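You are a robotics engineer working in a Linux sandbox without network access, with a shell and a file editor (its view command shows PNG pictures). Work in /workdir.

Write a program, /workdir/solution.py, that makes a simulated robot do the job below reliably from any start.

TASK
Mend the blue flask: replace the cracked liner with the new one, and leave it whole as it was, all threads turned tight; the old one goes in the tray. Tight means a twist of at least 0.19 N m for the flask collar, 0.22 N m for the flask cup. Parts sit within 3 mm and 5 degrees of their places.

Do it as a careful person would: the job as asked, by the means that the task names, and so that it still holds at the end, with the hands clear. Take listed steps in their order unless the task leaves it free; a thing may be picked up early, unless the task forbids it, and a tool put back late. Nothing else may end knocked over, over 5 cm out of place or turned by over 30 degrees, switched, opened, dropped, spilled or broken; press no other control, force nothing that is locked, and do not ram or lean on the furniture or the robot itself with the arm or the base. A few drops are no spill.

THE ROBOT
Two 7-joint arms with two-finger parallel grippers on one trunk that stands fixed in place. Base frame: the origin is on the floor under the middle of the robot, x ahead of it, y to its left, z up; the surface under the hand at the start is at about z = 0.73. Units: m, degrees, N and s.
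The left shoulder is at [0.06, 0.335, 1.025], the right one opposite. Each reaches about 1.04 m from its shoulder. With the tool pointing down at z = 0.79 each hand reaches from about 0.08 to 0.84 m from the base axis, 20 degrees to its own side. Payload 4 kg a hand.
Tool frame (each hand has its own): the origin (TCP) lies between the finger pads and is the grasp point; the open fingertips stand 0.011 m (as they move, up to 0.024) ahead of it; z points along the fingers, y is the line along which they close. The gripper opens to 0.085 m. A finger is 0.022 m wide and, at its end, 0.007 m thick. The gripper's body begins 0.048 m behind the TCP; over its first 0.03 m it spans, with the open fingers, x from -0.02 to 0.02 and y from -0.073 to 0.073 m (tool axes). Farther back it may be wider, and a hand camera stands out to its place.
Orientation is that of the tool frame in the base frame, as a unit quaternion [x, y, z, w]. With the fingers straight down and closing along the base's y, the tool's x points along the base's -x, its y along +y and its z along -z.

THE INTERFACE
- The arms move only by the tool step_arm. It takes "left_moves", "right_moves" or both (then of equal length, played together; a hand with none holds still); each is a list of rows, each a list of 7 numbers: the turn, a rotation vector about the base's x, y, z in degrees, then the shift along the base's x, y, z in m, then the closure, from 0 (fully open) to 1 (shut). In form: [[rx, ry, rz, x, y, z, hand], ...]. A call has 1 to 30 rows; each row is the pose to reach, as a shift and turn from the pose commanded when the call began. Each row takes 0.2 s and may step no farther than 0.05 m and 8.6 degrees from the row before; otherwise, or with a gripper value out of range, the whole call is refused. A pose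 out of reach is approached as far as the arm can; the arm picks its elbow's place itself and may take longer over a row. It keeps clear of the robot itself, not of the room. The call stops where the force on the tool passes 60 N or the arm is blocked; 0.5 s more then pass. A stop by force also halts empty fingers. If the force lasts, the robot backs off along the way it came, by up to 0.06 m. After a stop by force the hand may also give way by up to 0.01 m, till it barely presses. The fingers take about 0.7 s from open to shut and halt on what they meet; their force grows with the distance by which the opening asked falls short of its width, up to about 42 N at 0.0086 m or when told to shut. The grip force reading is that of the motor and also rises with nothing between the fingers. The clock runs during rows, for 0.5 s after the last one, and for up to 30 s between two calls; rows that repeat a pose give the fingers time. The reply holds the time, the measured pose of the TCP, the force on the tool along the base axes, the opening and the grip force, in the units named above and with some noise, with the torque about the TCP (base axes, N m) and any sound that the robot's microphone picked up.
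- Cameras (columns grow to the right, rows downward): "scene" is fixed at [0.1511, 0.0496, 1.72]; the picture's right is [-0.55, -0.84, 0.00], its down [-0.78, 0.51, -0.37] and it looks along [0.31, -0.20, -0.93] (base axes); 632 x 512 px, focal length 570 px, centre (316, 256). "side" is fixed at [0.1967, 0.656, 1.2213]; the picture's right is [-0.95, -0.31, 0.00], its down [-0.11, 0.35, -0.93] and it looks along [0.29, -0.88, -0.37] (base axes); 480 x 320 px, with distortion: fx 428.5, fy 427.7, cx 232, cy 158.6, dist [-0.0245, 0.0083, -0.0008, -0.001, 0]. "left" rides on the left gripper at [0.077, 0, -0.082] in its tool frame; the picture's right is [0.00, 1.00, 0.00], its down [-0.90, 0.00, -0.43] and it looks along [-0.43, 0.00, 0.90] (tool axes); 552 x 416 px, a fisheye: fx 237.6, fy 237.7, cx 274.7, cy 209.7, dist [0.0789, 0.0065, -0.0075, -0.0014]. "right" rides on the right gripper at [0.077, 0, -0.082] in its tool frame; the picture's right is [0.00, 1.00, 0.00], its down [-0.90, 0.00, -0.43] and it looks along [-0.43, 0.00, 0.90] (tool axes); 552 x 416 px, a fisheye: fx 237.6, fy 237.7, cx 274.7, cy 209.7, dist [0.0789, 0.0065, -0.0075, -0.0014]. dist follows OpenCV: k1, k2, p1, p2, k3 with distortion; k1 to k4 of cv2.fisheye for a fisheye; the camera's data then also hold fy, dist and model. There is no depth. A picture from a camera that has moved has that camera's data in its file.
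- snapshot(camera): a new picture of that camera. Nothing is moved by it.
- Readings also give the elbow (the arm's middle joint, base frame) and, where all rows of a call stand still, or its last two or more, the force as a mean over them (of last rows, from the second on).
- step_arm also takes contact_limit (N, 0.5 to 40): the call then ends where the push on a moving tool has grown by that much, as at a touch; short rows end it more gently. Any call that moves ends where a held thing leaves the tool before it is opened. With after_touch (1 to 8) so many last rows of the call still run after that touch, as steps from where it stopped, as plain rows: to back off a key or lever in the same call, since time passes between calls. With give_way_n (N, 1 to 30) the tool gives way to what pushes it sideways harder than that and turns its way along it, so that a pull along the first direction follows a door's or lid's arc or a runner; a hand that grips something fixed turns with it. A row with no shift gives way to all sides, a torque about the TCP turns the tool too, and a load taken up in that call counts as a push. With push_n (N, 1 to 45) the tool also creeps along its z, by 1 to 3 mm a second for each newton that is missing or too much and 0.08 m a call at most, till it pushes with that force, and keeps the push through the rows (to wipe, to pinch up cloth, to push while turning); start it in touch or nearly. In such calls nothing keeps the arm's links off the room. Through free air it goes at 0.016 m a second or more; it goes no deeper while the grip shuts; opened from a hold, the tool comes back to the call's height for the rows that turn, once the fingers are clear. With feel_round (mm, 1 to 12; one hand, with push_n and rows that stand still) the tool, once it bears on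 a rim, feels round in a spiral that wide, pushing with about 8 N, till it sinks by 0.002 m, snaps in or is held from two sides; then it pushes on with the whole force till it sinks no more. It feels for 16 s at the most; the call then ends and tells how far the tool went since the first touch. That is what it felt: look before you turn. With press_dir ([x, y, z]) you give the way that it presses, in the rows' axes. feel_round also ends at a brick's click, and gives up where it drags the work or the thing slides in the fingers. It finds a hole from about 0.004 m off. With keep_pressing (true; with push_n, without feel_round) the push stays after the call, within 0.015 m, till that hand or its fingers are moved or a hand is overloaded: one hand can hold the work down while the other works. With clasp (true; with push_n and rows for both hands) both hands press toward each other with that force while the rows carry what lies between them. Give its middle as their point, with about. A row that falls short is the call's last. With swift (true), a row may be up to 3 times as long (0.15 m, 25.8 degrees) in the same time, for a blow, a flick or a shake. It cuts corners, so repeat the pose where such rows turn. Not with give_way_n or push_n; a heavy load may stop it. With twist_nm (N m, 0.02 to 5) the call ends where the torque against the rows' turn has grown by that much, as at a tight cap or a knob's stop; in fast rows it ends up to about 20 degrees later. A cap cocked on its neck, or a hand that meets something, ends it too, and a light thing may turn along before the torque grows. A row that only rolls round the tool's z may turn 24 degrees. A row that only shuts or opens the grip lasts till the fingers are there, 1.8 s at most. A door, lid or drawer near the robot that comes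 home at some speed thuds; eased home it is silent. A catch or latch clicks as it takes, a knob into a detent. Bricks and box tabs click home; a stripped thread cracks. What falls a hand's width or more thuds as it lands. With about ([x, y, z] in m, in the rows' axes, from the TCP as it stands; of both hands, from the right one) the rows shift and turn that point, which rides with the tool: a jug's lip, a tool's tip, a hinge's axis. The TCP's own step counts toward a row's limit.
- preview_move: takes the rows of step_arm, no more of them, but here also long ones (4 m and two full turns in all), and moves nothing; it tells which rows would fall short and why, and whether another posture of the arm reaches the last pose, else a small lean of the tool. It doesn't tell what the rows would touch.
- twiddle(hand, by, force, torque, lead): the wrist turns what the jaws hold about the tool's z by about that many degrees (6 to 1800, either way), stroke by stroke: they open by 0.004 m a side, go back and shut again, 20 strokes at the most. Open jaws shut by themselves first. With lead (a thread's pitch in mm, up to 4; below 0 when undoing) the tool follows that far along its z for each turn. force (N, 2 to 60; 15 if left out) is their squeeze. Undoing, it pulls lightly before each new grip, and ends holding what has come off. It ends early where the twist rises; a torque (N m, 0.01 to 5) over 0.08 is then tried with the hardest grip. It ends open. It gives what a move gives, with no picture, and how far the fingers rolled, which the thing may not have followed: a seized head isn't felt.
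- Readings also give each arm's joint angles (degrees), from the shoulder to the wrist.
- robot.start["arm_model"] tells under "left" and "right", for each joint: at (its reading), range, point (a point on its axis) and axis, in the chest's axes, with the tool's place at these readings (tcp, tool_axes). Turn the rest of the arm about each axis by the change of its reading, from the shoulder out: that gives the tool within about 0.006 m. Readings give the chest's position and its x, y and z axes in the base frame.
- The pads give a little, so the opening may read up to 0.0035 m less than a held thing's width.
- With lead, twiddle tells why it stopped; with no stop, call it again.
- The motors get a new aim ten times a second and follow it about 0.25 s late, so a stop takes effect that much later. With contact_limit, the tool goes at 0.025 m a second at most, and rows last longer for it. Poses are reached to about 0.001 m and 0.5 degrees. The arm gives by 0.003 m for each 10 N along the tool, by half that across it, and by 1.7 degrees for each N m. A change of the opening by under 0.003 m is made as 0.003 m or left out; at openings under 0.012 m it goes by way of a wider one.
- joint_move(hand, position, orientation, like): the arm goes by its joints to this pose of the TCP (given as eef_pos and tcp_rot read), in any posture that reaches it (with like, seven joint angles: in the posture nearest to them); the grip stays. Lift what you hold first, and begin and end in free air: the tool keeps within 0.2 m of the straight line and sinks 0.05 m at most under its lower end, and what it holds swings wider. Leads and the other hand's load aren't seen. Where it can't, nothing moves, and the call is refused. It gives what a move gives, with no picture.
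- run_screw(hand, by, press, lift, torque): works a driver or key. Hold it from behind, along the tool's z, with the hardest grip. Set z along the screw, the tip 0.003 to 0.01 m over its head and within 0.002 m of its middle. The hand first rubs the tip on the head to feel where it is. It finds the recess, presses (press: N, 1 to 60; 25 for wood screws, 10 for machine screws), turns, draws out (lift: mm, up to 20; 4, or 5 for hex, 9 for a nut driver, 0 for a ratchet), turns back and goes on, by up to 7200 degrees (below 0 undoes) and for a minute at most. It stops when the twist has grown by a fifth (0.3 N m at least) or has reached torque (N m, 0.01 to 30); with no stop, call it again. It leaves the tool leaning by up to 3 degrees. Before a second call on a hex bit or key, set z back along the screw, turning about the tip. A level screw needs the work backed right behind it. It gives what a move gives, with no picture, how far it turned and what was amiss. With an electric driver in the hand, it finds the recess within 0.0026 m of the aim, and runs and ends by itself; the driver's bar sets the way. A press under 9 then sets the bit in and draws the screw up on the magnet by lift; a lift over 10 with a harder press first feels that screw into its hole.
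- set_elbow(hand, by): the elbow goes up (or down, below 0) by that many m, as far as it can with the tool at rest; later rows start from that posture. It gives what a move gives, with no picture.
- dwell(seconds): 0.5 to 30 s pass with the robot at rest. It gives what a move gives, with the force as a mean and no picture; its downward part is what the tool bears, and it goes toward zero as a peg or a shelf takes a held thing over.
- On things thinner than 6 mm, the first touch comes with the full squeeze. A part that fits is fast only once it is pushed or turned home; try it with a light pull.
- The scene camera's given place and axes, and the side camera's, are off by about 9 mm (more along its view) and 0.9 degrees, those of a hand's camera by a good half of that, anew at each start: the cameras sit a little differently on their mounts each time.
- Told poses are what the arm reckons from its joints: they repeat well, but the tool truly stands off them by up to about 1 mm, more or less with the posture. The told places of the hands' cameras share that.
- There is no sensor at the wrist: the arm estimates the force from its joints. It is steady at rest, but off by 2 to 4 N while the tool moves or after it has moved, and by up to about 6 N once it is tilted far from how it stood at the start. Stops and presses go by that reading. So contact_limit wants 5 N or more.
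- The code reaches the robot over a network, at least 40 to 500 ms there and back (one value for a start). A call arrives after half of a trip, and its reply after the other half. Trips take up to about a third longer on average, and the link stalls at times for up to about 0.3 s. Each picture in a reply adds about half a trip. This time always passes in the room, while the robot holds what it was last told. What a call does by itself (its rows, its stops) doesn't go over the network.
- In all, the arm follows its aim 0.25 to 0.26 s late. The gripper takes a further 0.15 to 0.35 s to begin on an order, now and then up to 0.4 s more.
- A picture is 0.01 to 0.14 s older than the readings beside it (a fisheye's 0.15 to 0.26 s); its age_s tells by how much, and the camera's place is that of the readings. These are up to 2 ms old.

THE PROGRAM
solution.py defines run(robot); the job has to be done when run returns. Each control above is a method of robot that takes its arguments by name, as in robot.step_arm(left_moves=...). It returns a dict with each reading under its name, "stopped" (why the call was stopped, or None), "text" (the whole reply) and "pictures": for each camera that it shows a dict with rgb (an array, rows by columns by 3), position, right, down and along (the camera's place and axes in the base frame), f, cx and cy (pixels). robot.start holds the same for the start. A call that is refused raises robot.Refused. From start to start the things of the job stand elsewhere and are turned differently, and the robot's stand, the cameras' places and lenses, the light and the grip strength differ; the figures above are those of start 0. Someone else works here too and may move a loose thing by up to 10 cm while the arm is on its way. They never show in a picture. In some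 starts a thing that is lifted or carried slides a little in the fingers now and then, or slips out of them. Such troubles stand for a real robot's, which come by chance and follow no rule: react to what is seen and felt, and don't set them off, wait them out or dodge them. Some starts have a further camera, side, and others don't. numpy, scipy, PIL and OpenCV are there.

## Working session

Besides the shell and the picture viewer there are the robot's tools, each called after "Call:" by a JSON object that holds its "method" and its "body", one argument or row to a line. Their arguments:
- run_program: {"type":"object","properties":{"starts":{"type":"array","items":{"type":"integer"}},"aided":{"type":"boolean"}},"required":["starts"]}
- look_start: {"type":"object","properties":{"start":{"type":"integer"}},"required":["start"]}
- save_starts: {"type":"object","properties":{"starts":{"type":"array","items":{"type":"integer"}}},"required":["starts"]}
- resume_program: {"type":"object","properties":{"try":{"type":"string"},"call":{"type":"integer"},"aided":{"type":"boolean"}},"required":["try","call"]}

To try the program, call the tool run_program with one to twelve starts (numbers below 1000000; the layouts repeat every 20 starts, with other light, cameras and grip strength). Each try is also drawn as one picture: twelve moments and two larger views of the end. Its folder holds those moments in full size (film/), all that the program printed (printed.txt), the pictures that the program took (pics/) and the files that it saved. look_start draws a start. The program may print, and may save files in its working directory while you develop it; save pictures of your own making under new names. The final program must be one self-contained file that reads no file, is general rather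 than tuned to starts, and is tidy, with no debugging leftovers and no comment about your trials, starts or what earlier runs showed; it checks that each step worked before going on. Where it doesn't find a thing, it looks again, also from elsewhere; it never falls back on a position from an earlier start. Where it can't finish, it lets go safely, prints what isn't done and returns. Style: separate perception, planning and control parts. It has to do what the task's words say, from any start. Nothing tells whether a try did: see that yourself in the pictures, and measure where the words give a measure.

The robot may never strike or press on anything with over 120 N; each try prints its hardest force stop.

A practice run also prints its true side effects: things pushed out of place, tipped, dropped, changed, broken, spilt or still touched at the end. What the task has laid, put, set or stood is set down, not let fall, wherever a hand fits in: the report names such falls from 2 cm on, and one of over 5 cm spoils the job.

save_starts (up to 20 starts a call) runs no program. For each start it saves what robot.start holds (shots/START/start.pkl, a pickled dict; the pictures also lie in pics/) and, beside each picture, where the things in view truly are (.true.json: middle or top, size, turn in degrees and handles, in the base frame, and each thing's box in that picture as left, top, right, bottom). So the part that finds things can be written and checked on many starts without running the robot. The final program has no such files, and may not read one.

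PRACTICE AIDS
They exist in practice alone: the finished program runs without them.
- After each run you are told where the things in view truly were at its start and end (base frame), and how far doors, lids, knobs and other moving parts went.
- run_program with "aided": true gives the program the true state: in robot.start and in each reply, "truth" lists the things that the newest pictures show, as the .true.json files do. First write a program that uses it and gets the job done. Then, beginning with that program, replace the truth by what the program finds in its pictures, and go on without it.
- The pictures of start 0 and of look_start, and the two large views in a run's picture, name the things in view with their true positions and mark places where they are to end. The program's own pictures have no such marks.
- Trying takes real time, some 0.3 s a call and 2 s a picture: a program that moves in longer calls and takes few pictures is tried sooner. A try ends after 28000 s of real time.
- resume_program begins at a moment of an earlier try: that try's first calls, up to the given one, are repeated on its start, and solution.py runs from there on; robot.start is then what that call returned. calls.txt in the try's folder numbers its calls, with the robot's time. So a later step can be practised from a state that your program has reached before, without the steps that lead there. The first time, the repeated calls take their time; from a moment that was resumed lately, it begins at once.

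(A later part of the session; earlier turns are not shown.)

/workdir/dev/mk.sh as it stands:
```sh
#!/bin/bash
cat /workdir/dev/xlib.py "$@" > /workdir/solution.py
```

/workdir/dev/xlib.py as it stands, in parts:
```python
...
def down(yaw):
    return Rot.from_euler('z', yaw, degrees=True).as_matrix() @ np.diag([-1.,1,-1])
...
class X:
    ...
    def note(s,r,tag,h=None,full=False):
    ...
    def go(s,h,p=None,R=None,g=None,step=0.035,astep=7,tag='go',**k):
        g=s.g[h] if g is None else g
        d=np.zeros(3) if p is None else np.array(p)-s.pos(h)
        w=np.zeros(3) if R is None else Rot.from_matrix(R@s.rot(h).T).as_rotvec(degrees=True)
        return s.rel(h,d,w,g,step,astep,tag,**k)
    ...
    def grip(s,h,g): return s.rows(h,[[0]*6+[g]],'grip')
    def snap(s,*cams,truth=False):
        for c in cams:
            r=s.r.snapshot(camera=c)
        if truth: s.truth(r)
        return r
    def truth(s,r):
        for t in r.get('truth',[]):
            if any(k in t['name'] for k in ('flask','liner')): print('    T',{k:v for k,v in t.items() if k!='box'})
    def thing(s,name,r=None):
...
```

Call:
{"method": "run_program", "body": {
  "starts": [9],
  "aided": true
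}}

```text
start 9: the program ran to its end; ended at 24 s after 30 calls; force stops 0; side effects: vac casing is still touched; vac cup is still touched; picture: runs/002_start9/film.png
truly, at the start (base frame, m): flask casing middle [0.416, 0.104, 0.805], turned -72.0 degrees; new liner middle [0.551, 0.118, 0.817], turned -117.0 degrees; flask cup middle [0.416, 0.104, 0.896], turned -72.0 degrees; tray top [0.515, -0.19, 0.734], turned -90.0 degrees; lemon box middle [0.565, 0.405, 0.739], turned -4.0 degrees
truly, at the end (base frame, m): flask casing middle [0.415, 0.104, 0.805], turned -72.0 degrees; new liner middle [0.551, 0.118, 0.817], turned -117.0 degrees; flask cup middle [0.415, 0.104, 0.897], turned -40.0 degrees; tray middle [0.515, -0.19, 0.745], turned -90.0 degrees; lemon box middle [0.565, 0.405, 0.739], turned -4.0 degrees; leaflet middle [0.817, 0.069, 0.863], turned -77.0 degrees; lime box middle [0.585, 0.485, 0.739], turned 3.0 degrees
truly, parts that move: teal mailer right inner wall turns from 90 (shut) to 0 (open) degrees: -0 at the start, -0 to -0 on the way, -0 at the end; teal mailer right wall top turns from 90 (shut) to 0 (open) degrees: -0 at the start, -0 to -0 on the way, -0 at the end; teal mailer right outer wall turns from 90 (shut) to 0 (open) degrees: -0 at the start, -0 to -0 on the way, -0 at the end; teal mailer right front ear turns from 90 (shut) to 0 (open) degrees: -0 at the start, -0 to -0 on the way, -0 at the end; teal mailer right back ear turns from 90 (shut) to 0 (open) degrees: 0 at the start, 0 to 0 on the way, 0 at the end; teal mailer right lid wing turns from 90 (shut) to 0 (open) degrees: 0 at the start, 0 to 0 on the way, 0 at the end

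right_ft_torque: [-0.09, -0.2, -0.11]
right_finger_gap: 0.0851
right_gripper_force: 0.1
right_joint angles: [34.6, 40.8, -35.9, 58.6, 22.7, 86.9, 175.5]
right_elbow: [0.288, -0.1812, 1.346]
right joints allow a turn about the tool's z of: [360.0, 0.0]
chest position: [0.0, 0.0, 1.0248]
chest axes: [[1.0, 0.0, 0.0], [0.0, 1.0, 0.0], [0.0, 0.0, 1.0]]
17.4 go r p=[0.4156, 0.104, 0.9077] yaw=60.0 F=[-0.3, 0.3, -0.2] T=[-0.16, -0.16, -0.02] gap=0.0851 gf=0.1 stop=None ["right joints allow a turn about the tool's z of: [360.0, -20.0]"]
19.5 grip r p=[0.4151, 0.1042, 0.9076] yaw=59.9 F=[-1.0, -0.1, 1.1] T=[-0.27, -0.28, -0.08] gap=0.0652 gf=31.7 stop=None ["right joints allow a turn about the tool's z of: [360.0, -20.0]"]
    T {'name': 'flask casing', 'centre': [0.416, 0.104, 0.805], 'size': [0.065, 0.065, 0.15], 'yaw': -72.0, 'tilt': 0, 'foot_top_z': [0.73, 0.88]}
    T {'name': 'new liner', 'centre': [0.551, 0.118, 0.817], 'size': [0.046, 0.046, 0.174], 'yaw': -117.0, 'tilt': 0, 'foot_top_z': [0.73, 0.904]}
    T {'name': 'flask cup', 'centre': [0.416, 0.104, 0.896], 'size': [0.065, 0.065, 0.08], 'yaw': -72.0, 'tilt': 0, 'foot_top_z': [0.856, 0.936]}
20.8 rel r p=[0.4157, 0.104, 0.9078] yaw=69.3 F=[-2.0, 1.6, 0.2] T=[-0.31, -0.17, -0.42] gap=0.0652 gf=31.4 stop=None ["right joints allow a turn about the tool's z of: [360.0, -10.0]"]
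21.7 rel r p=[0.4154, 0.1041, 0.9079] yaw=79.4 F=[-0.5, 1.1, 0.6] T=[-0.06, -0.09, -0.17] gap=0.0652 gf=31.7 stop=None ["right joints allow a turn about the tool's z of: [360.0, 0.0]"]
22.8 rel r p=[0.4159, 0.1042, 0.908] yaw=89.8 F=[-1.1, 0.6, 2.6] T=[-0.15, -0.3, 0.02] gap=0.0652 gf=32.1 stop=None ["right joints allow a turn about the tool's z of: [360.0, 0.0]"]
24.2 rel r p=[0.4145, 0.1033, 0.9082] yaw=92.3 F=[1.7, 1.9, 1.6] T=[-0.05, -0.16, -0.04] gap=0.0652 gf=31.2 stop=None ['right hand out of reach, approached as far as the arm can: row 2 (row 2: joint 6, 7 at its end (1 is at the shoulder); short by 0.002 m and 7.0 degrees)', "right joints allow a turn about the tool's z of: [350.0, 0.0]"]
    T {'name': 'flask casing', 'centre': [0.415, 0.104, 0.805], 'size': [0.065, 0.065, 0.15], 'yaw': -72.0, 'tilt': 0, 'foot_top_z': [0.73, 0.881]}
    T {'name': 'new liner', 'centre': [0.551, 0.118, 0.817], 'size': [0.046, 0.046, 0.174], 'yaw': -117.0, 'tilt': 0, 'foot_top_z': [0.73, 0.904]}
    T {'name': 'flask cup', 'centre': [0.415, 0.104, 0.897], 'size': [0.065, 0.065, 0.08], 'yaw': -40.0, 'tilt': 0, 'foot_top_z': [0.856, 0.937]}
```

```bash
cd /workdir/runs/002_start9; ls . pics film; cut -c1-400 printed.txt | head -64; cat calls.txt | cut -c1-150 | head -12
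```

```text
.:
calls.txt
film
film.png
pics
printed.txt
solution.py

film:
00_0s.png
01_0s.png
02_6s.png
03_6s.png
04_8s.png
05_8s.png
06_13s.png
07_13s.png
08_20s.png
09_20s.png
10_24s.png
11_24s.png

pics:
000_left.json
000_left.png
000_right.json
000_right.png
000_scene.json
000_scene.png
000_side.json
000_side.png
001_right.json
001_right.png
006_left.json
006_left.png
007_side.json
007_side.png
008_scene.json
008_scene.png
010_left.json
010_left.png
012_left.json
012_left.png
013_side.json
013_side.png
014_scene.json
014_scene.png
016_right.json
016_right.png
018_right.json
018_right.png
019_left.json
019_left.png
020_side.json
020_side.png
023_right.json
023_right.png
024_left.json
024_left.png
025_side.json
025_side.png
030_right.json
030_right.png
031_left.json
031_left.png
032_side.json
032_side.png
dict_keys(['stopped', 'text', 'taken', 'truth', 'pictures'])
taken
[{'name': 'flask casing', 'centre': [0.416, 0.104, 0.805], 'size': [0.065, 0.065, 0.15], 'yaw': -72.0, 'tilt': 0, 'foot_top_z': [0.73, 0.88]}, {'name': 'new liner', 'centre': [0.551, 0.118, 0.817], 'size': [0.046, 0.046, 0.174], 'yaw': -117.0, 'tilt': 0, 'foot_top_z': [0.73, 0.904]}, {'name': 'flask cup', 'centre': [0.416, 0.104, 0.896], 'size': [0.065, 0.065, 0.08], 'yaw': -72.0, 'tilt': 0, 'foot
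3.2 go l p=[0.4161, 0.2641, 1.0491] yaw=89.8 F=[-1.7, 0.0, 0.3] T=[-0.05, -0.32, -0.05] gap=0.0851 gf=0.1 stop=None ["left joints allow a turn about the tool's z of: [100.0, -260.0]"]
6.4 go l p=[0.4163, 0.2344, 0.9509] yaw=91.5 F=[1.4, -4.3, 3.4] T=[0.54, -0.19, -0.25] gap=0.0851 gf=0.1 stop=None ["left joints allow a turn about the tool's z of: [120.0, -350.0]"]
## pre time_s: 6.4
left_eef_pos: [0.4163, 0.2344, 0.9509]
left_tcp_rot: [0.521, -0.518, 0.48, 0.479]
left_wrist_force: [1.4, -4.3, 3.4]
left_ft_torque: [0.54, -0.19, -0.25]
left_finger_gap: 0.0851
left_gripper_force: 0.1
left_joint angles: [-37.3, 53.3, -8.7, 112.6, -56.4, 87.3, 164.0]
left_elbow: [0.3251, 0.5379, 1.2768]
right_eef_pos: [0.3698, -0.0658, 1.1562]
right_tcp_rot: [0.0, 1.0, 0.0, 0.0]
right_wrist_force: [-0.9, 0.4, -0.6]
right_ft_torque: [-0.13, -0.31, -0.06]
right_finger_gap: 0.0851
right_gripper_force: 0.0
right_joint angles: [37.8, 13.1, -3.3, 71.3, 0.7, 95.6, 139.1]
right_elbow: [0.1379, -0.2761, 1.4351]
left joints allow a turn about the tool's z of: [120.0, -350.0]
chest position: [0.0, 0.0, 1.0248]
chest axes: [[1.0, 0.0, 0.0], [0.0, 1.0, 0.0], [0.0, 0.0, 1.0]]
dict_keys(['stopped', 'text', 'time_s', 'left_eef_pos', 'left_tcp_rot', 'left_wrist_force', 'left_ft_torque', 'left_finger_gap', 'left_gripper_force', 'left_joint angles', 'left_elbow', 'right_eef_pos', 'right_tcp_rot', 'right_wrist_force', 'right_ft_torque', 'right_finger_gap', 'right_gripper_force', 'right_joint angles', 'right_elbow', "left joints allow a turn about the tool's z of", 'chest pos
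8.0 go l p=[0.4157, 0.2134, 0.8045] yaw=90.8 F=[1.5, -6.0, 2.2] T=[0.42, -0.15, -0.27] gap=0.0851 gf=0.0 stop=None ["left joints allow a turn about the tool's z of: [90.0, -360.0]"]
10.4 go l p=[0.4155, 0.1039, 0.8052] yaw=91.3 F=[0.6, -4.0, 3.2] T=[0.49, -0.11, -0.26] gap=0.0851 gf=0.1 stop=None ["left joints allow a turn about the tool's z of: [100.0, -360.0]"]
12.5 grip l p=[0.4159, 0.104, 0.8056] yaw=90.6 F=[1.9, -5.1, 3.6] T=[0.49, -0.11, -0.27] gap=0.0644 gf=31.9 stop=None ["left joints allow a turn about the tool's z of: [100.0, -360.0]"]
## held time_s: 12.5
left_eef_pos: [0.4159, 0.104, 0.8056]
left_tcp_rot: [-0.522, 0.522, -0.476, -0.477]
left_wrist_force: [1.9, -5.1, 3.6]
left_mean force: [1.37, -4.78, 3.63]
left_ft_torque: [0.49, -0.11, -0.27]
left_finger_gap: 0.0644
left_gripper_force: 31.9
left_joint angles: [-47.4, 89.9, -46.2, 112.3, -40.2, 38.3, 157.4]
left_elbow: [0.3391, 0.6451, 1.0299]
right_eef_pos: [0.3699, -0.0658, 1.156]
right_tcp_rot: [0.0, 1.0, 0.0, -0.001]
right_wrist_force: [-0.2, 0.2, -0.9]
right_mean force: [-0.28, 0.32, -0.8]
right_ft_torque: [-0.17, -0.2, -0.1]
right_finger_gap: 0.0851
right_gripper_force: 0.1
right_joint angles: [37.8, 13.1, -3.3, 71.3, 0.7, 95.7, 139.1]
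right_elbow: [0.1379, -0.2762, 1.435]
left joints allow a turn about the tool's z of: [100.0, -360.0]
chest position: [0.0, 0.0, 1.0248]
chest axes: [[1.0, 0.0, 0.0], [0.0, 1.0, 0.0], [0.0, 0.0, 1.0]]
    T {'name': 'flask casing', 'centre': [0.416, 0.104, 0.805], 'size': [0.065, 0.065, 0.15], 'yaw': -72.0, 'tilt': 0, 'foot_top_z': [0.73, 0.88]}
    T {'name': 'new liner', 'centre': [0.551, 0.118, 0.817], 'size': [0.046, 0.046, 0.174], 'yaw': -117.0, 'tilt': 0, 'foot_top_z': [0.73, 0.904]}
    T {'name': 'flask cup', 'centre': [0.416, 0.104, 0.896], 'size': [0.065, 0.065, 0.08], 'yaw': -72.0, 'tilt': 0, 'foot_top_z': [0.856, 0.936]}
15.2 go r p=[0.4163, 0.1043, 1.0206] yaw=60.2 F=[0.0, -0.1, 0.7] T=[-0.09, -0.2, -0.11] gap=0.0851 gf=0.1 stop=None ["right joints allow a turn about the tool's z of: [360.0, 0.0]"]
## above time_s: 15.2
left_eef_pos: [0.4158, 0.104, 0.8056]
left_tcp_rot: [-0.521, 0.523, -0.476, -0.478]
left_wrist_force: [2.0, -5.1, 3.7]
left_ft_torque: [0.49, -0.15, -0.28]
left_finger_gap: 0.0644
left_gripper_force: 31.6
left_joint angles: [-47.4, 89.9, -46.2, 112.3, -40.2, 38.3, 157.4]
left_elbow: [0.3391, 0.6451, 1.0299]
1 0.1 s snapshot
2 3.2 s step_arm
3 6.4 s step_arm
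4 8.0 s step_arm
5 8.0 s snapshot
6 8.1 s snapshot
7 8.2 s snapshot
8 10.4 s step_arm
9 10.5 s snapshot
10 12.5 s step_arm
11 12.5 s snapshot
12 12.6 s snapshot
```

View /workdir/runs/002_start9/film.png

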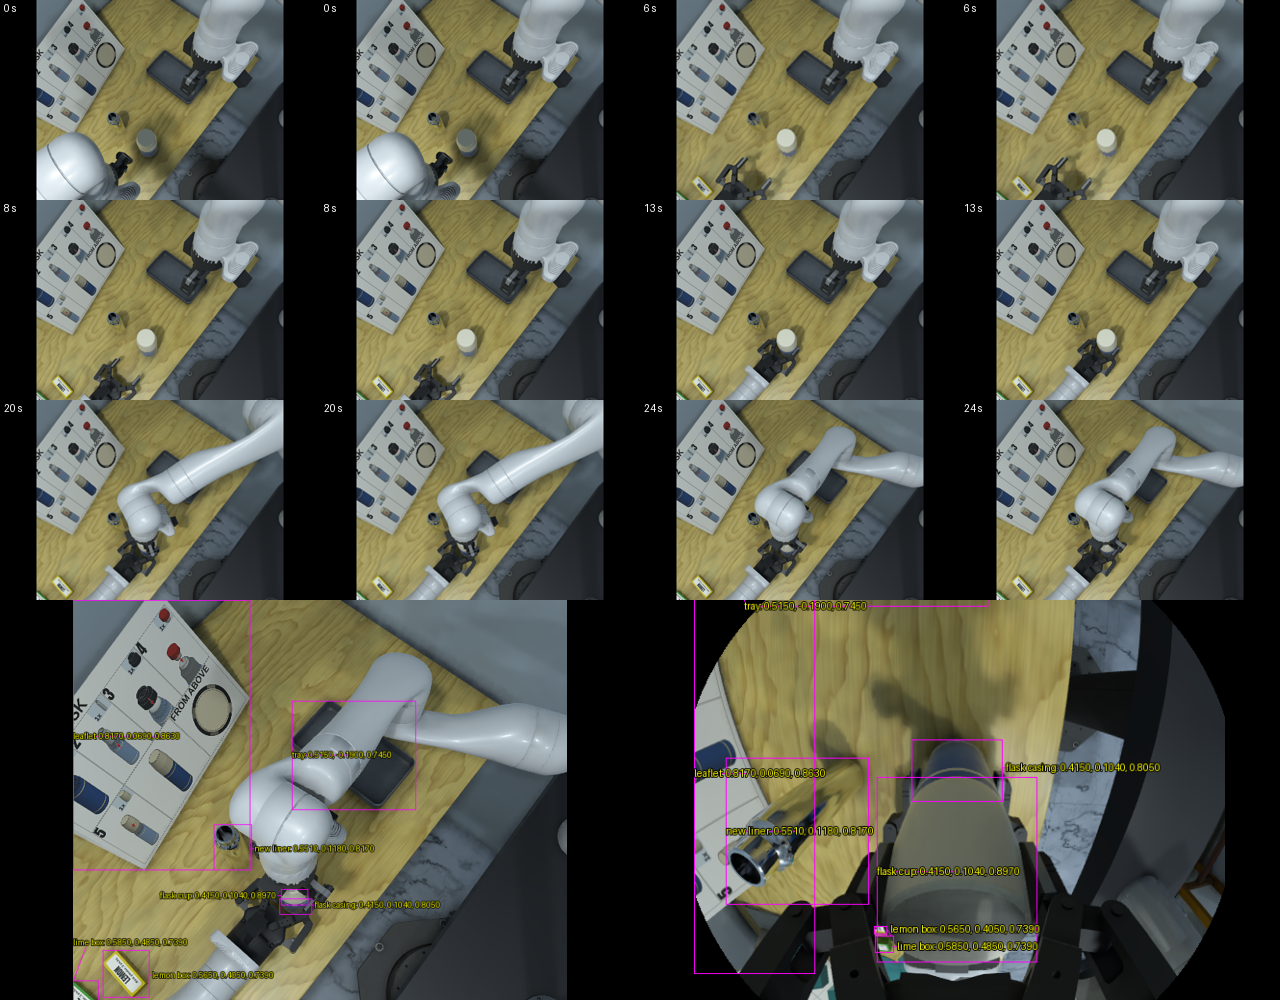

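```bash
cd /workdir/dev; cat > mont.py <<'E'
#!/usr/bin/env python3
import sys,glob
from PIL import Image, ImageDraw
# mont.py out cols scale files...
out,cols,sc=sys.argv[1],int(sys.argv[2]),float(sys.argv[3]); fs=sys.argv[4:]
w,h=int(552*sc),int(416*sc)
W=Image.new('RGB',(w*cols,h*((len(fs)+cols-1)//cols)))
for k,f in enumerate(fs):
    im=Image.open(f).convert('RGB'); s=min(w/im.width,h/im.height)
    im=im.resize((int(im.width*s),int(im.height*s)),Image.LANCZOS)
    ImageDraw.Draw(im).text((3,3),f.split('/')[-1],fill=(255,255,0))
    W.paste(im,((k%cols)*w,(k//cols)*h))
W.save('/workdir/tmp/'+out)
E
chmod +x mont.py; cd ../runs/002_start9/pics; /workdir/dev/mont.py a.png 3 1 006_left.png 010_left.png 012_left.png 016_right.png 018_right.png 024_left.png 007_side.png 013_side.png 025_side.png
```

```text
(no output)
```

View /workdir/tmp/a.png

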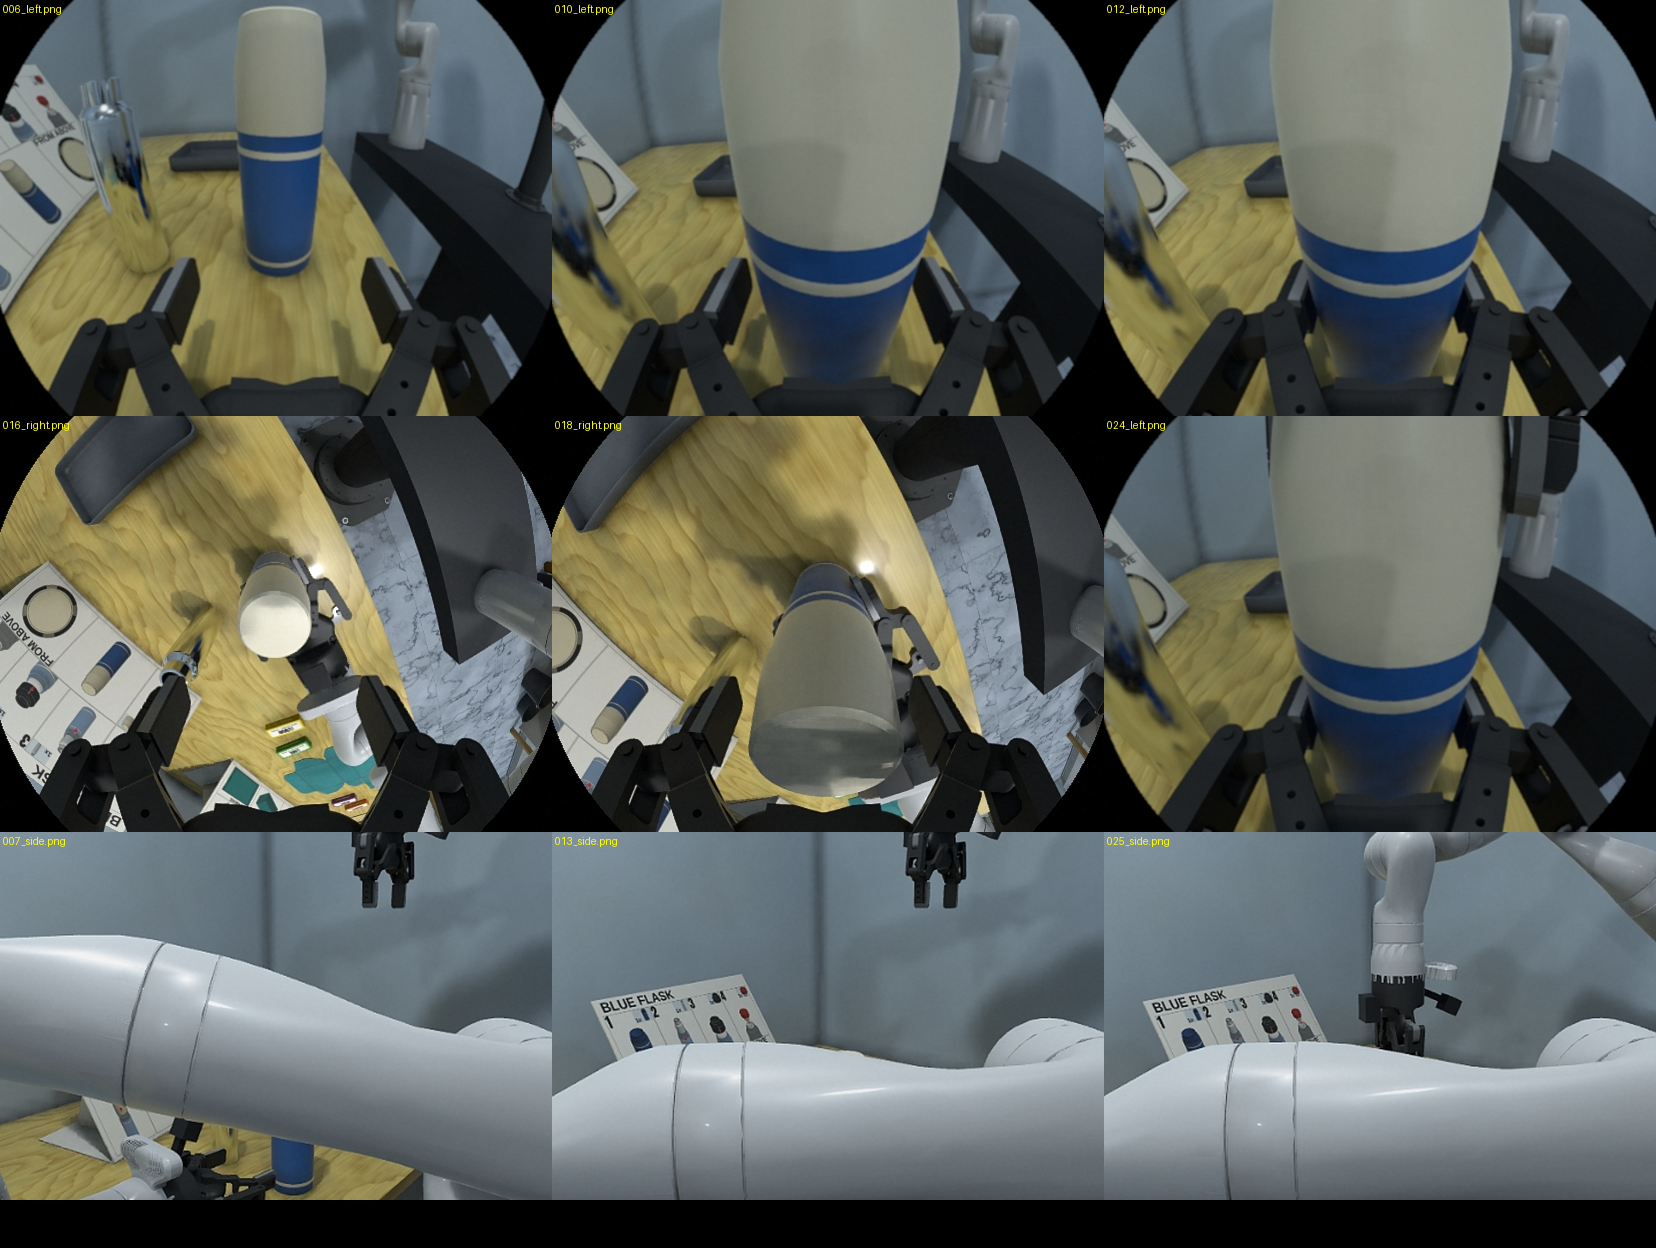

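```bash
cd /workdir/dev; cat > e2.py <<'E'
def run(robot):
    x=X(robot,{'left':1.,'right':0.})
    c=np.array([0.416,0.104])
    x.go('right',[c[0],c[1],1.02],down(-90))
    x.go('right',[c[0],c[1],0.900],down(-90),step=0.015)
    for i in range(6):
        r=x.note(robot.twiddle(hand='right',by=-180,force=30,torque=0.6,lead=-3),'twiddle','right')
        print(r['right_joint angles'])
        x.snap('left',truth=True)
        if r['right_finger_gap']<0.068: break
    x.note(r,'end',full=True)
E
./mk.sh e2.py
```

```text
(no output)
```

Call:
{"method": "resume_program", "body": {
  "try": "002_start9",
  "call": 13,
  "aided": true
}}

```text
start 9: the program ran to its end; ended at 105 s after 10 calls; force stops 0; side effects: vac casing is still touched; vac cup is still touched; picture: runs/003_start9/film.png
truly, at the start (base frame, m): flask casing middle [0.416, 0.104, 0.805], turned -72.0 degrees; new liner middle [0.551, 0.118, 0.817], turned -117.0 degrees; flask cup middle [0.416, 0.104, 0.896], turned -72.0 degrees; tray top [0.515, -0.19, 0.734], turned -90.0 degrees; lemon box middle [0.565, 0.405, 0.739], turned -4.0 degrees
truly, at the end (base frame, m): flask casing middle [0.416, 0.105, 0.805], turned -72.0 degrees; new liner middle [0.551, 0.118, 0.817], turned -117.0 degrees; flask cup middle [0.418, 0.105, 0.908], turned -103.0 degrees; tray top [0.515, -0.19, 0.734], turned -90.0 degrees; tray middle [0.515, -0.19, 0.745], turned -90.0 degrees; lemon box middle [0.565, 0.405, 0.739], turned -4.0 degrees; leaflet middle [0.817, 0.069, 0.863], turned -77.0 degrees; lime box middle [0.585, 0.485, 0.739], turned 3.0 degrees
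truly, parts that move: teal mailer right inner wall turns from 90 (shut) to 0 (open) degrees: -0 at the start, -0 to -0 on the way, -0 at the end; teal mailer right wall top turns from 90 (shut) to 0 (open) degrees: -0 at the start, -0 to -0 on the way, -0 at the end; teal mailer right outer wall turns from 90 (shut) to 0 (open) degrees: -0 at the start, -0 to -0 on the way, -0 at the end; teal mailer right front ear turns from 90 (shut) to 0 (open) degrees: -0 at the start, -0 to -0 on the way, -0 at the end; teal mailer right back ear turns from 90 (shut) to 0 (open) degrees: 0 at the start, 0 to 0 on the way, 0 at the end; teal mailer right lid wing turns from 90 (shut) to 0 (open) degrees: 0 at the start, 0 to 0 on the way, 0 at the end
'new liner', 'centre': [0.551, 0.118, 0.817], 'size': [0.046, 0.046, 0.174], 'yaw': -117.0, 'tilt': 0, 'foot_top_z': [0.73, 0.904]}
    T {'name': 'flask cup', 'centre': [0.416, 0.104, 0.9], 'size': [0.065, 0.065, 0.08], 'yaw': -73.0, 'tilt': 0, 'foot_top_z': [0.86, 0.94]}
95.0 twiddle r p=[0.417, 0.1037, 0.9075] yaw=-90.2 F=[0.5, -0.3, -0.3] T=[-0.02, 0.0, -0.11] gap=0.0799 gf=0.1 stop=None ['fingers rolled: -180.0', 'strokes: 3']
[45.7, 41.9, -8.2, 71.4, 5.1, 68.2, 36.0]
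    T {'name': 'flask casing', 'centre': [0.416, 0.104, 0.805], 'size': [0.065, 0.065, 0.15], 'yaw': -73.0, 'tilt': 1, 'foot_top_z': [0.73, 0.881]}
    T {'name': 'new liner', 'centre': [0.551, 0.118, 0.817], 'size': [0.046, 0.046, 0.174], 'yaw': -117.0, 'tilt': 0, 'foot_top_z': [0.73, 0.904]}
    T {'name': 'flask cup', 'centre': [0.416, 0.103, 0.902], 'size': [0.065, 0.065, 0.08], 'yaw': 107.0, 'tilt': 1, 'foot_top_z': [0.862, 0.943]}
104.4 twiddle r p=[0.4175, 0.1042, 0.9137] yaw=60.1 F=[-1.7, 0.1, -0.3] T=[-0.08, -0.31, -0.13] gap=0.0648 gf=31.4 stop=it has come off its thread and is still held ['fingers rolled: -150.0', 'strokes: 2', 'stopped: it has come off its thread and is still held']
[28.8, 49.0, -45.4, 69.5, 32.8, 75.3, 167.7]
    T {'name': 'flask casing', 'centre': [0.416, 0.105, 0.805], 'size': [0.065, 0.065, 0.15], 'yaw': -72.0, 'tilt': 1, 'foot_top_z': [0.73, 0.881]}
    T {'name': 'new liner', 'centre': [0.551, 0.118, 0.817], 'size': [0.046, 0.046, 0.174], 'yaw': -117.0, 'tilt': 0, 'foot_top_z': [0.73, 0.904]}
    T {'name': 'flask cup', 'centre': [0.418, 0.105, 0.908], 'size': [0.065, 0.065, 0.08], 'yaw': -103.0, 'tilt': 3, 'foot_top_z': [0.866, 0.95]}
## end time_s: 104.4
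left_eef_pos: [0.4161, 0.1042, 0.8058]
left_tcp_rot: [0.525, -0.523, 0.473, 0.477]
left_wrist_force: [0.8, -4.6, 1.3]
left_ft_torque: [0.17, -0.21, -0.06]
left_finger_gap: 0.0644
left_gripper_force: 30.9
left_joint angles: [-47.4, 89.5, -46.2, 112.5, -40.3, 38.1, 156.9]
left_elbow: [0.3402, 0.645, 1.0331]
right_eef_pos: [0.4175, 0.1042, 0.9137]
right_tcp_rot: [-0.501, 0.866, 0.002, -0.012]
right_wrist_force: [-1.7, 0.1, -0.3]
right_ft_torque: [-0.08, -0.31, -0.13]
right_finger_gap: 0.0648
right_gripper_force: 31.4
right_joint angles: [28.8, 49.0, -45.4, 69.5, 32.8, 75.3, 167.7]
right_elbow: [0.3391, -0.1841, 1.3038]
chest position: [0.0, 0.0, 1.0248]
chest axes: [[1.0, 0.0, 0.0], [0.0, 1.0, 0.0], [0.0, 0.0, 1.0]]
fingers rolled: -150.0
strokes: 2
stopped: it has come off its thread and is still held
```

```bash
cd /workdir/runs/003_start9; grep -v "new liner" printed.txt | cut -c1-260 | head -12; cat calls.txt | tail -12; cd /workdir/dev; cat > e3.py <<'E'
def run(robot):
    x=X(robot,{'left':1.,'right':1.})
    c=np.array([0.416,0.104])
    x.go('right',[c[0],c[1],0.925],down(50),step=0.004)
    x.snap('left',truth=True)
    x.go('right',[c[0],c[1],1.0],down(50),step=0.015)
    x.snap('left','right',truth=True)
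    x.go('right',[0.30,-0.05,1.0],down(-20))
    x.go('right',[0.30,-0.05,0.80],down(-20))
    x.go('right',[0.30,-0.05,0.76],down(-20),contact_limit=6,step=0.005)
    x.grip('right',0)
    x.go('right',[0.30,-0.05,0.9],down(-20))
    x.snap('right','scene',truth=True)
    x.go('right',[0.30,-0.05,1.0],down(-20))
    x.go('right',[c[0],c[1],1.0],down(-20))
    x.snap('right','left',truth=True)
    x.go('right',[c[0],c[1],0.95],down(-20))
    x.snap('right',truth=True)
E
./mk.sh e3.py; sed -i "s/if any(k in t\['name'\] for k in ('flask','liner')): print('    T',{k:v for k,v in t.items() if k!='box'})/if any(k in t['name'] for k in ('flask','liner')): print('    T',*[v for k,v in t.items() if k!='box'])/" xlib.py;  ./mk.sh e3.py
```

```text
15.9 go r p=[0.4166, 0.1042, 1.0207] yaw=-90.2 F=[0.3, 0.5, 0.4] T=[-0.15, -0.16, -0.04] gap=0.0851 gf=0.0 stop=None ["right joints allow a turn about the tool's z of: [240.0, -150.0]"]
18.3 go r p=[0.4148, 0.1039, 0.8985] yaw=-89.9 F=[-0.2, 0.4, 0.9] T=[-0.05, -0.14, 0.09] gap=0.0851 gf=0.1 stop=None ["right joints allow a turn about the tool's z of: [250.0, -170.0]"]
44.1 twiddle r p=[0.4155, 0.1048, 0.902] yaw=-90.1 F=[-0.9, 0.6, -0.3] T=[-0.24, -0.3, -0.1] gap=0.0799 gf=0.0 stop=None ['fingers rolled: -180.0', 'strokes: 3']
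[50.9, 41.2, 1.2, 73.2, -1.6, 66.0, 40.6]
    T {'name': 'flask casing', 'centre': [0.416, 0.105, 0.805], 'size': [0.065, 0.065, 0.15], 'yaw': -72.0, 'tilt': 0, 'foot_top_z': [0.73, 0.88]}
    T {'name': 'flask cup', 'centre': [0.416, 0.105, 0.898], 'size': [0.065, 0.065, 0.08], 'yaw': 107.0, 'tilt': 0, 'foot_top_z': [0.858, 0.938]}
69.0 twiddle r p=[0.4159, 0.1041, 0.9046] yaw=-90.0 F=[0.0, 0.3, -0.5] T=[-0.09, 0.16, -0.07] gap=0.0799 gf=0.0 stop=None ['fingers rolled: -180.0', 'strokes: 3']
[47.6, 41.7, -4.5, 71.9, 2.1, 67.6, 38.2]
    T {'name': 'flask casing', 'centre': [0.416, 0.105, 0.805], 'size': [0.065, 0.065, 0.15], 'yaw': -72.0, 'tilt': 0, 'foot_top_z': [0.73, 0.88]}
    T {'name': 'flask cup', 'centre': [0.416, 0.104, 0.9], 'size': [0.065, 0.065, 0.08], 'yaw': -73.0, 'tilt': 0, 'foot_top_z': [0.86, 0.94]}
95.0 twiddle r p=[0.417, 0.1037, 0.9075] yaw=-90.2 F=[0.5, -0.3, -0.3] T=[-0.02, 0.0, -0.11] gap=0.0799 gf=0.1 stop=None ['fingers rolled: -180.0', 'strokes: 3']
[45.7, 41.9, -8.2, 71.4, 5.1, 68.2, 36.0]
12 12.6 s snapshot
13 12.7 s snapshot
14 15.9 s step_arm
15 18.3 s step_arm
16 44.1 s twiddle
17 44.1 s snapshot
18 69.0 s twiddle
19 69.1 s snapshot
20 95.0 s twiddle
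21 95.1 s snapshot
22 104.4 s twiddle
23 104.5 s snapshot
```

Call:
{"method": "resume_program", "body": {
  "try": "003_start9",
  "call": 22,
  "aided": true
}}

```text
start 9: the program ran to its end; ended at 121 s after 18 calls; force stops 0; side effects: vac casing is still touched; picture: runs/004_start9/film.png
truly, at the start (base frame, m): flask casing middle [0.416, 0.104, 0.805], turned -72.0 degrees; new liner middle [0.551, 0.118, 0.817], turned -117.0 degrees; flask cup middle [0.416, 0.104, 0.896], turned -72.0 degrees; tray top [0.515, -0.19, 0.734], turned -90.0 degrees; lemon box middle [0.565, 0.405, 0.739], turned -4.0 degrees
truly, at the end (base frame, m): flask casing middle [0.416, 0.104, 0.805], turned -73.0 degrees; new liner middle [0.551, 0.118, 0.817], turned -117.0 degrees; flask stopper middle [0.417, 0.103, 0.913], turned -72.0 degrees; flask collar middle [0.416, 0.104, 0.887], turned -73.0 degrees; flask cup middle [0.3, -0.049, 0.77], turned 176.0 degrees; cracked liner middle [0.416, 0.104, 0.825], turned -72.0 degrees; tray top [0.515, -0.19, 0.734], turned -90.0 degrees; tray middle [0.515, -0.19, 0.745], turned -90.0 degrees; lemon box middle [0.565, 0.405, 0.739], turned -4.0 degrees; leaflet middle [0.817, 0.069, 0.863], turned -77.0 degrees; lime box middle [0.585, 0.485, 0.739], turned 3.0 degrees
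on the row's line, as far along as the tool got"]
115.1 grip r p=[0.3002, -0.0499, 0.7764] yaw=-20.0 F=[-1.0, 1.0, 0.0] T=[-0.14, -0.25, -0.18] gap=0.0851 gf=0.0 stop=None ["right joints allow a turn about the tool's z of: [350.0, -130.0]"]
116.6 go r p=[0.3, -0.0506, 0.8994] yaw=-19.8 F=[-1.5, 0.6, -1.1] T=[-0.15, -0.24, -0.03] gap=0.0851 gf=0.1 stop=None ["right joints allow a turn about the tool's z of: [330.0, -140.0]"]
    T flask casing [0.416, 0.105, 0.805] [0.065, 0.065, 0.15] -72.0 1 [0.73, 0.881]
    T new liner [0.551, 0.118, 0.817] [0.046, 0.046, 0.174] -117.0 0 [0.73, 0.904]
    T flask stopper [0.417, 0.103, 0.913] [0.038, 0.038, 0.031] -72.0 1 [0.897, 0.929]
    T flask collar [0.416, 0.104, 0.887] [0.058, 0.058, 0.037] -72.0 1 [0.868, 0.906]
    T flask cup [0.3, -0.049, 0.77] [0.065, 0.065, 0.08] 176.0 0 [0.73, 0.81]
    T cracked liner [0.416, 0.104, 0.825] [0.046, 0.046, 0.174] -72.0 1 [0.738, 0.913]
117.9 go r p=[0.3, -0.0506, 1.0005] yaw=-19.9 F=[0.3, 0.5, 0.6] T=[-0.23, -0.03, -0.24] gap=0.0851 gf=0.1 stop=None ["right joints allow a turn about the tool's z of: [290.0, -130.0]"]
119.7 go r p=[0.4171, 0.1049, 0.9995] yaw=-19.9 F=[-0.9, -0.5, -0.4] T=[0.03, -0.29, 0.0] gap=0.0851 gf=0.1 stop=None ["right joints allow a turn about the tool's z of: [300.0, -90.0]"]
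    T flask casing [0.416, 0.104, 0.805] [0.065, 0.065, 0.15] -73.0 1 [0.73, 0.881]
    T new liner [0.551, 0.118, 0.817] [0.046, 0.046, 0.174] -117.0 0 [0.73, 0.904]
    T flask stopper [0.417, 0.103, 0.913] [0.038, 0.038, 0.031] -72.0 1 [0.897, 0.929]
    T flask collar [0.416, 0.104, 0.887] [0.058, 0.058, 0.037] -73.0 1 [0.868, 0.906]
    T flask cup [0.3, -0.049, 0.77] [0.065, 0.065, 0.08] 176.0 0 [0.73, 0.81]
    T cracked liner [0.416, 0.104, 0.825] [0.046, 0.046, 0.174] -72.0 1 [0.738, 0.913]
120.8 go r p=[0.4149, 0.1041, 0.9504] yaw=-20.4 F=[-0.6, 0.9, 1.6] T=[-0.25, -0.1, 0.04] gap=0.0851 gf=0.0 stop=None ["right joints allow a turn about the tool's z of: [310.0, -100.0]"]
    T flask casing [0.416, 0.104, 0.805] [0.065, 0.065, 0.15] -73.0 1 [0.73, 0.881]
    T new liner [0.551, 0.118, 0.817] [0.046, 0.046, 0.174] -117.0 0 [0.73, 0.904]
    T flask stopper [0.417, 0.103, 0.913] [0.038, 0.038, 0.031] -72.0 1 [0.897, 0.929]
    T flask collar [0.416, 0.104, 0.887] [0.058, 0.058, 0.037] -73.0 1 [0.868, 0.906]
    T flask cup [0.3, -0.049, 0.77] [0.065, 0.065, 0.08] 176.0 0 [0.73, 0.81]
    T cracked liner [0.416, 0.104, 0.825] [0.046, 0.046, 0.174] -72.0 1 [0.738, 0.913]
```

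```bash
cd /workdir/runs/004_start9; grep -v " T " printed.txt | cut -c1-600 | head -6; tail -3 calls.txt; cd pics; ls *.png | tail -12;  /workdir/dev/mont.py a.png 3 1.2 $(ls *.png | tail -8)
```

```text
105.6 go r p=[0.4158, 0.1037, 0.9258] yaw=50.3 F=[-0.7, 0.5, 0.0] T=[-0.09, -0.22, -0.06] gap=0.0648 gf=31.9 stop=None ["right joints allow a turn about the tool's z of: [360.0, -30.0]"]
107.2 go r p=[0.4163, 0.1041, 1.0006] yaw=49.8 F=[-0.6, 0.5, -0.2] T=[0.0, -0.19, -0.22] gap=0.0648 gf=31.8 stop=None ["right joints allow a turn about the tool's z of: [360.0, -20.0]"]
110.0 go r p=[0.3002, -0.0498, 0.9995] yaw=-20.0 F=[0.3, -0.2, 0.2] T=[0.03, 0.14, -0.03] gap=0.0648 gf=32.1 stop=None ["right joints allow a turn about the tool's z of: [290.0, -130.0]"]
111.8 go r p=[0.2993, -0.0495, 0.7993] yaw=-20.0 F=[-0.8, 0.7, -0.8] T=[-0.13, -0.06, -0.04] gap=0.0648 gf=31.9 stop=None ["right joints allow a turn about the tool's z of: [350.0, -130.0]"]
113.7 go r p=[0.3002, -0.05, 0.7752] yaw=-20.0 F=[-1.0, 0.8, -0.2] T=[-0.05, -0.24, -0.06] gap=0.0648 gf=32.2 stop=stopped in row 7 (right hand): the force on the tool changed by as much as was asked; the commanded pose now lies on the row's line, as far along as the tool got ["right joints allow a turn about the tool's z of: [350.0, -130.0]", "stopped in row 7 (right hand): the force on the tool changed by as much as was asked; the commanded pose now lies on the row's line, as far along as the tool got"]
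115.1 grip r p=[0.3002, -0.0499, 0.7764] yaw=-20.0 F=[-1.0, 1.0, 0.0] T=[-0.14, -0.25, -0.18] gap=0.0851 gf=0.0 stop=None ["right joints allow a turn about the tool's z of: [350.0, -130.0]"]
38 119.8 s snapshot
39 120.8 s step_arm
40 120.9 s snapshot
034_left.png
036_left.png
037_right.png
045_right.png
046_scene.png
049_right.png
050_left.png
052_right.png
```

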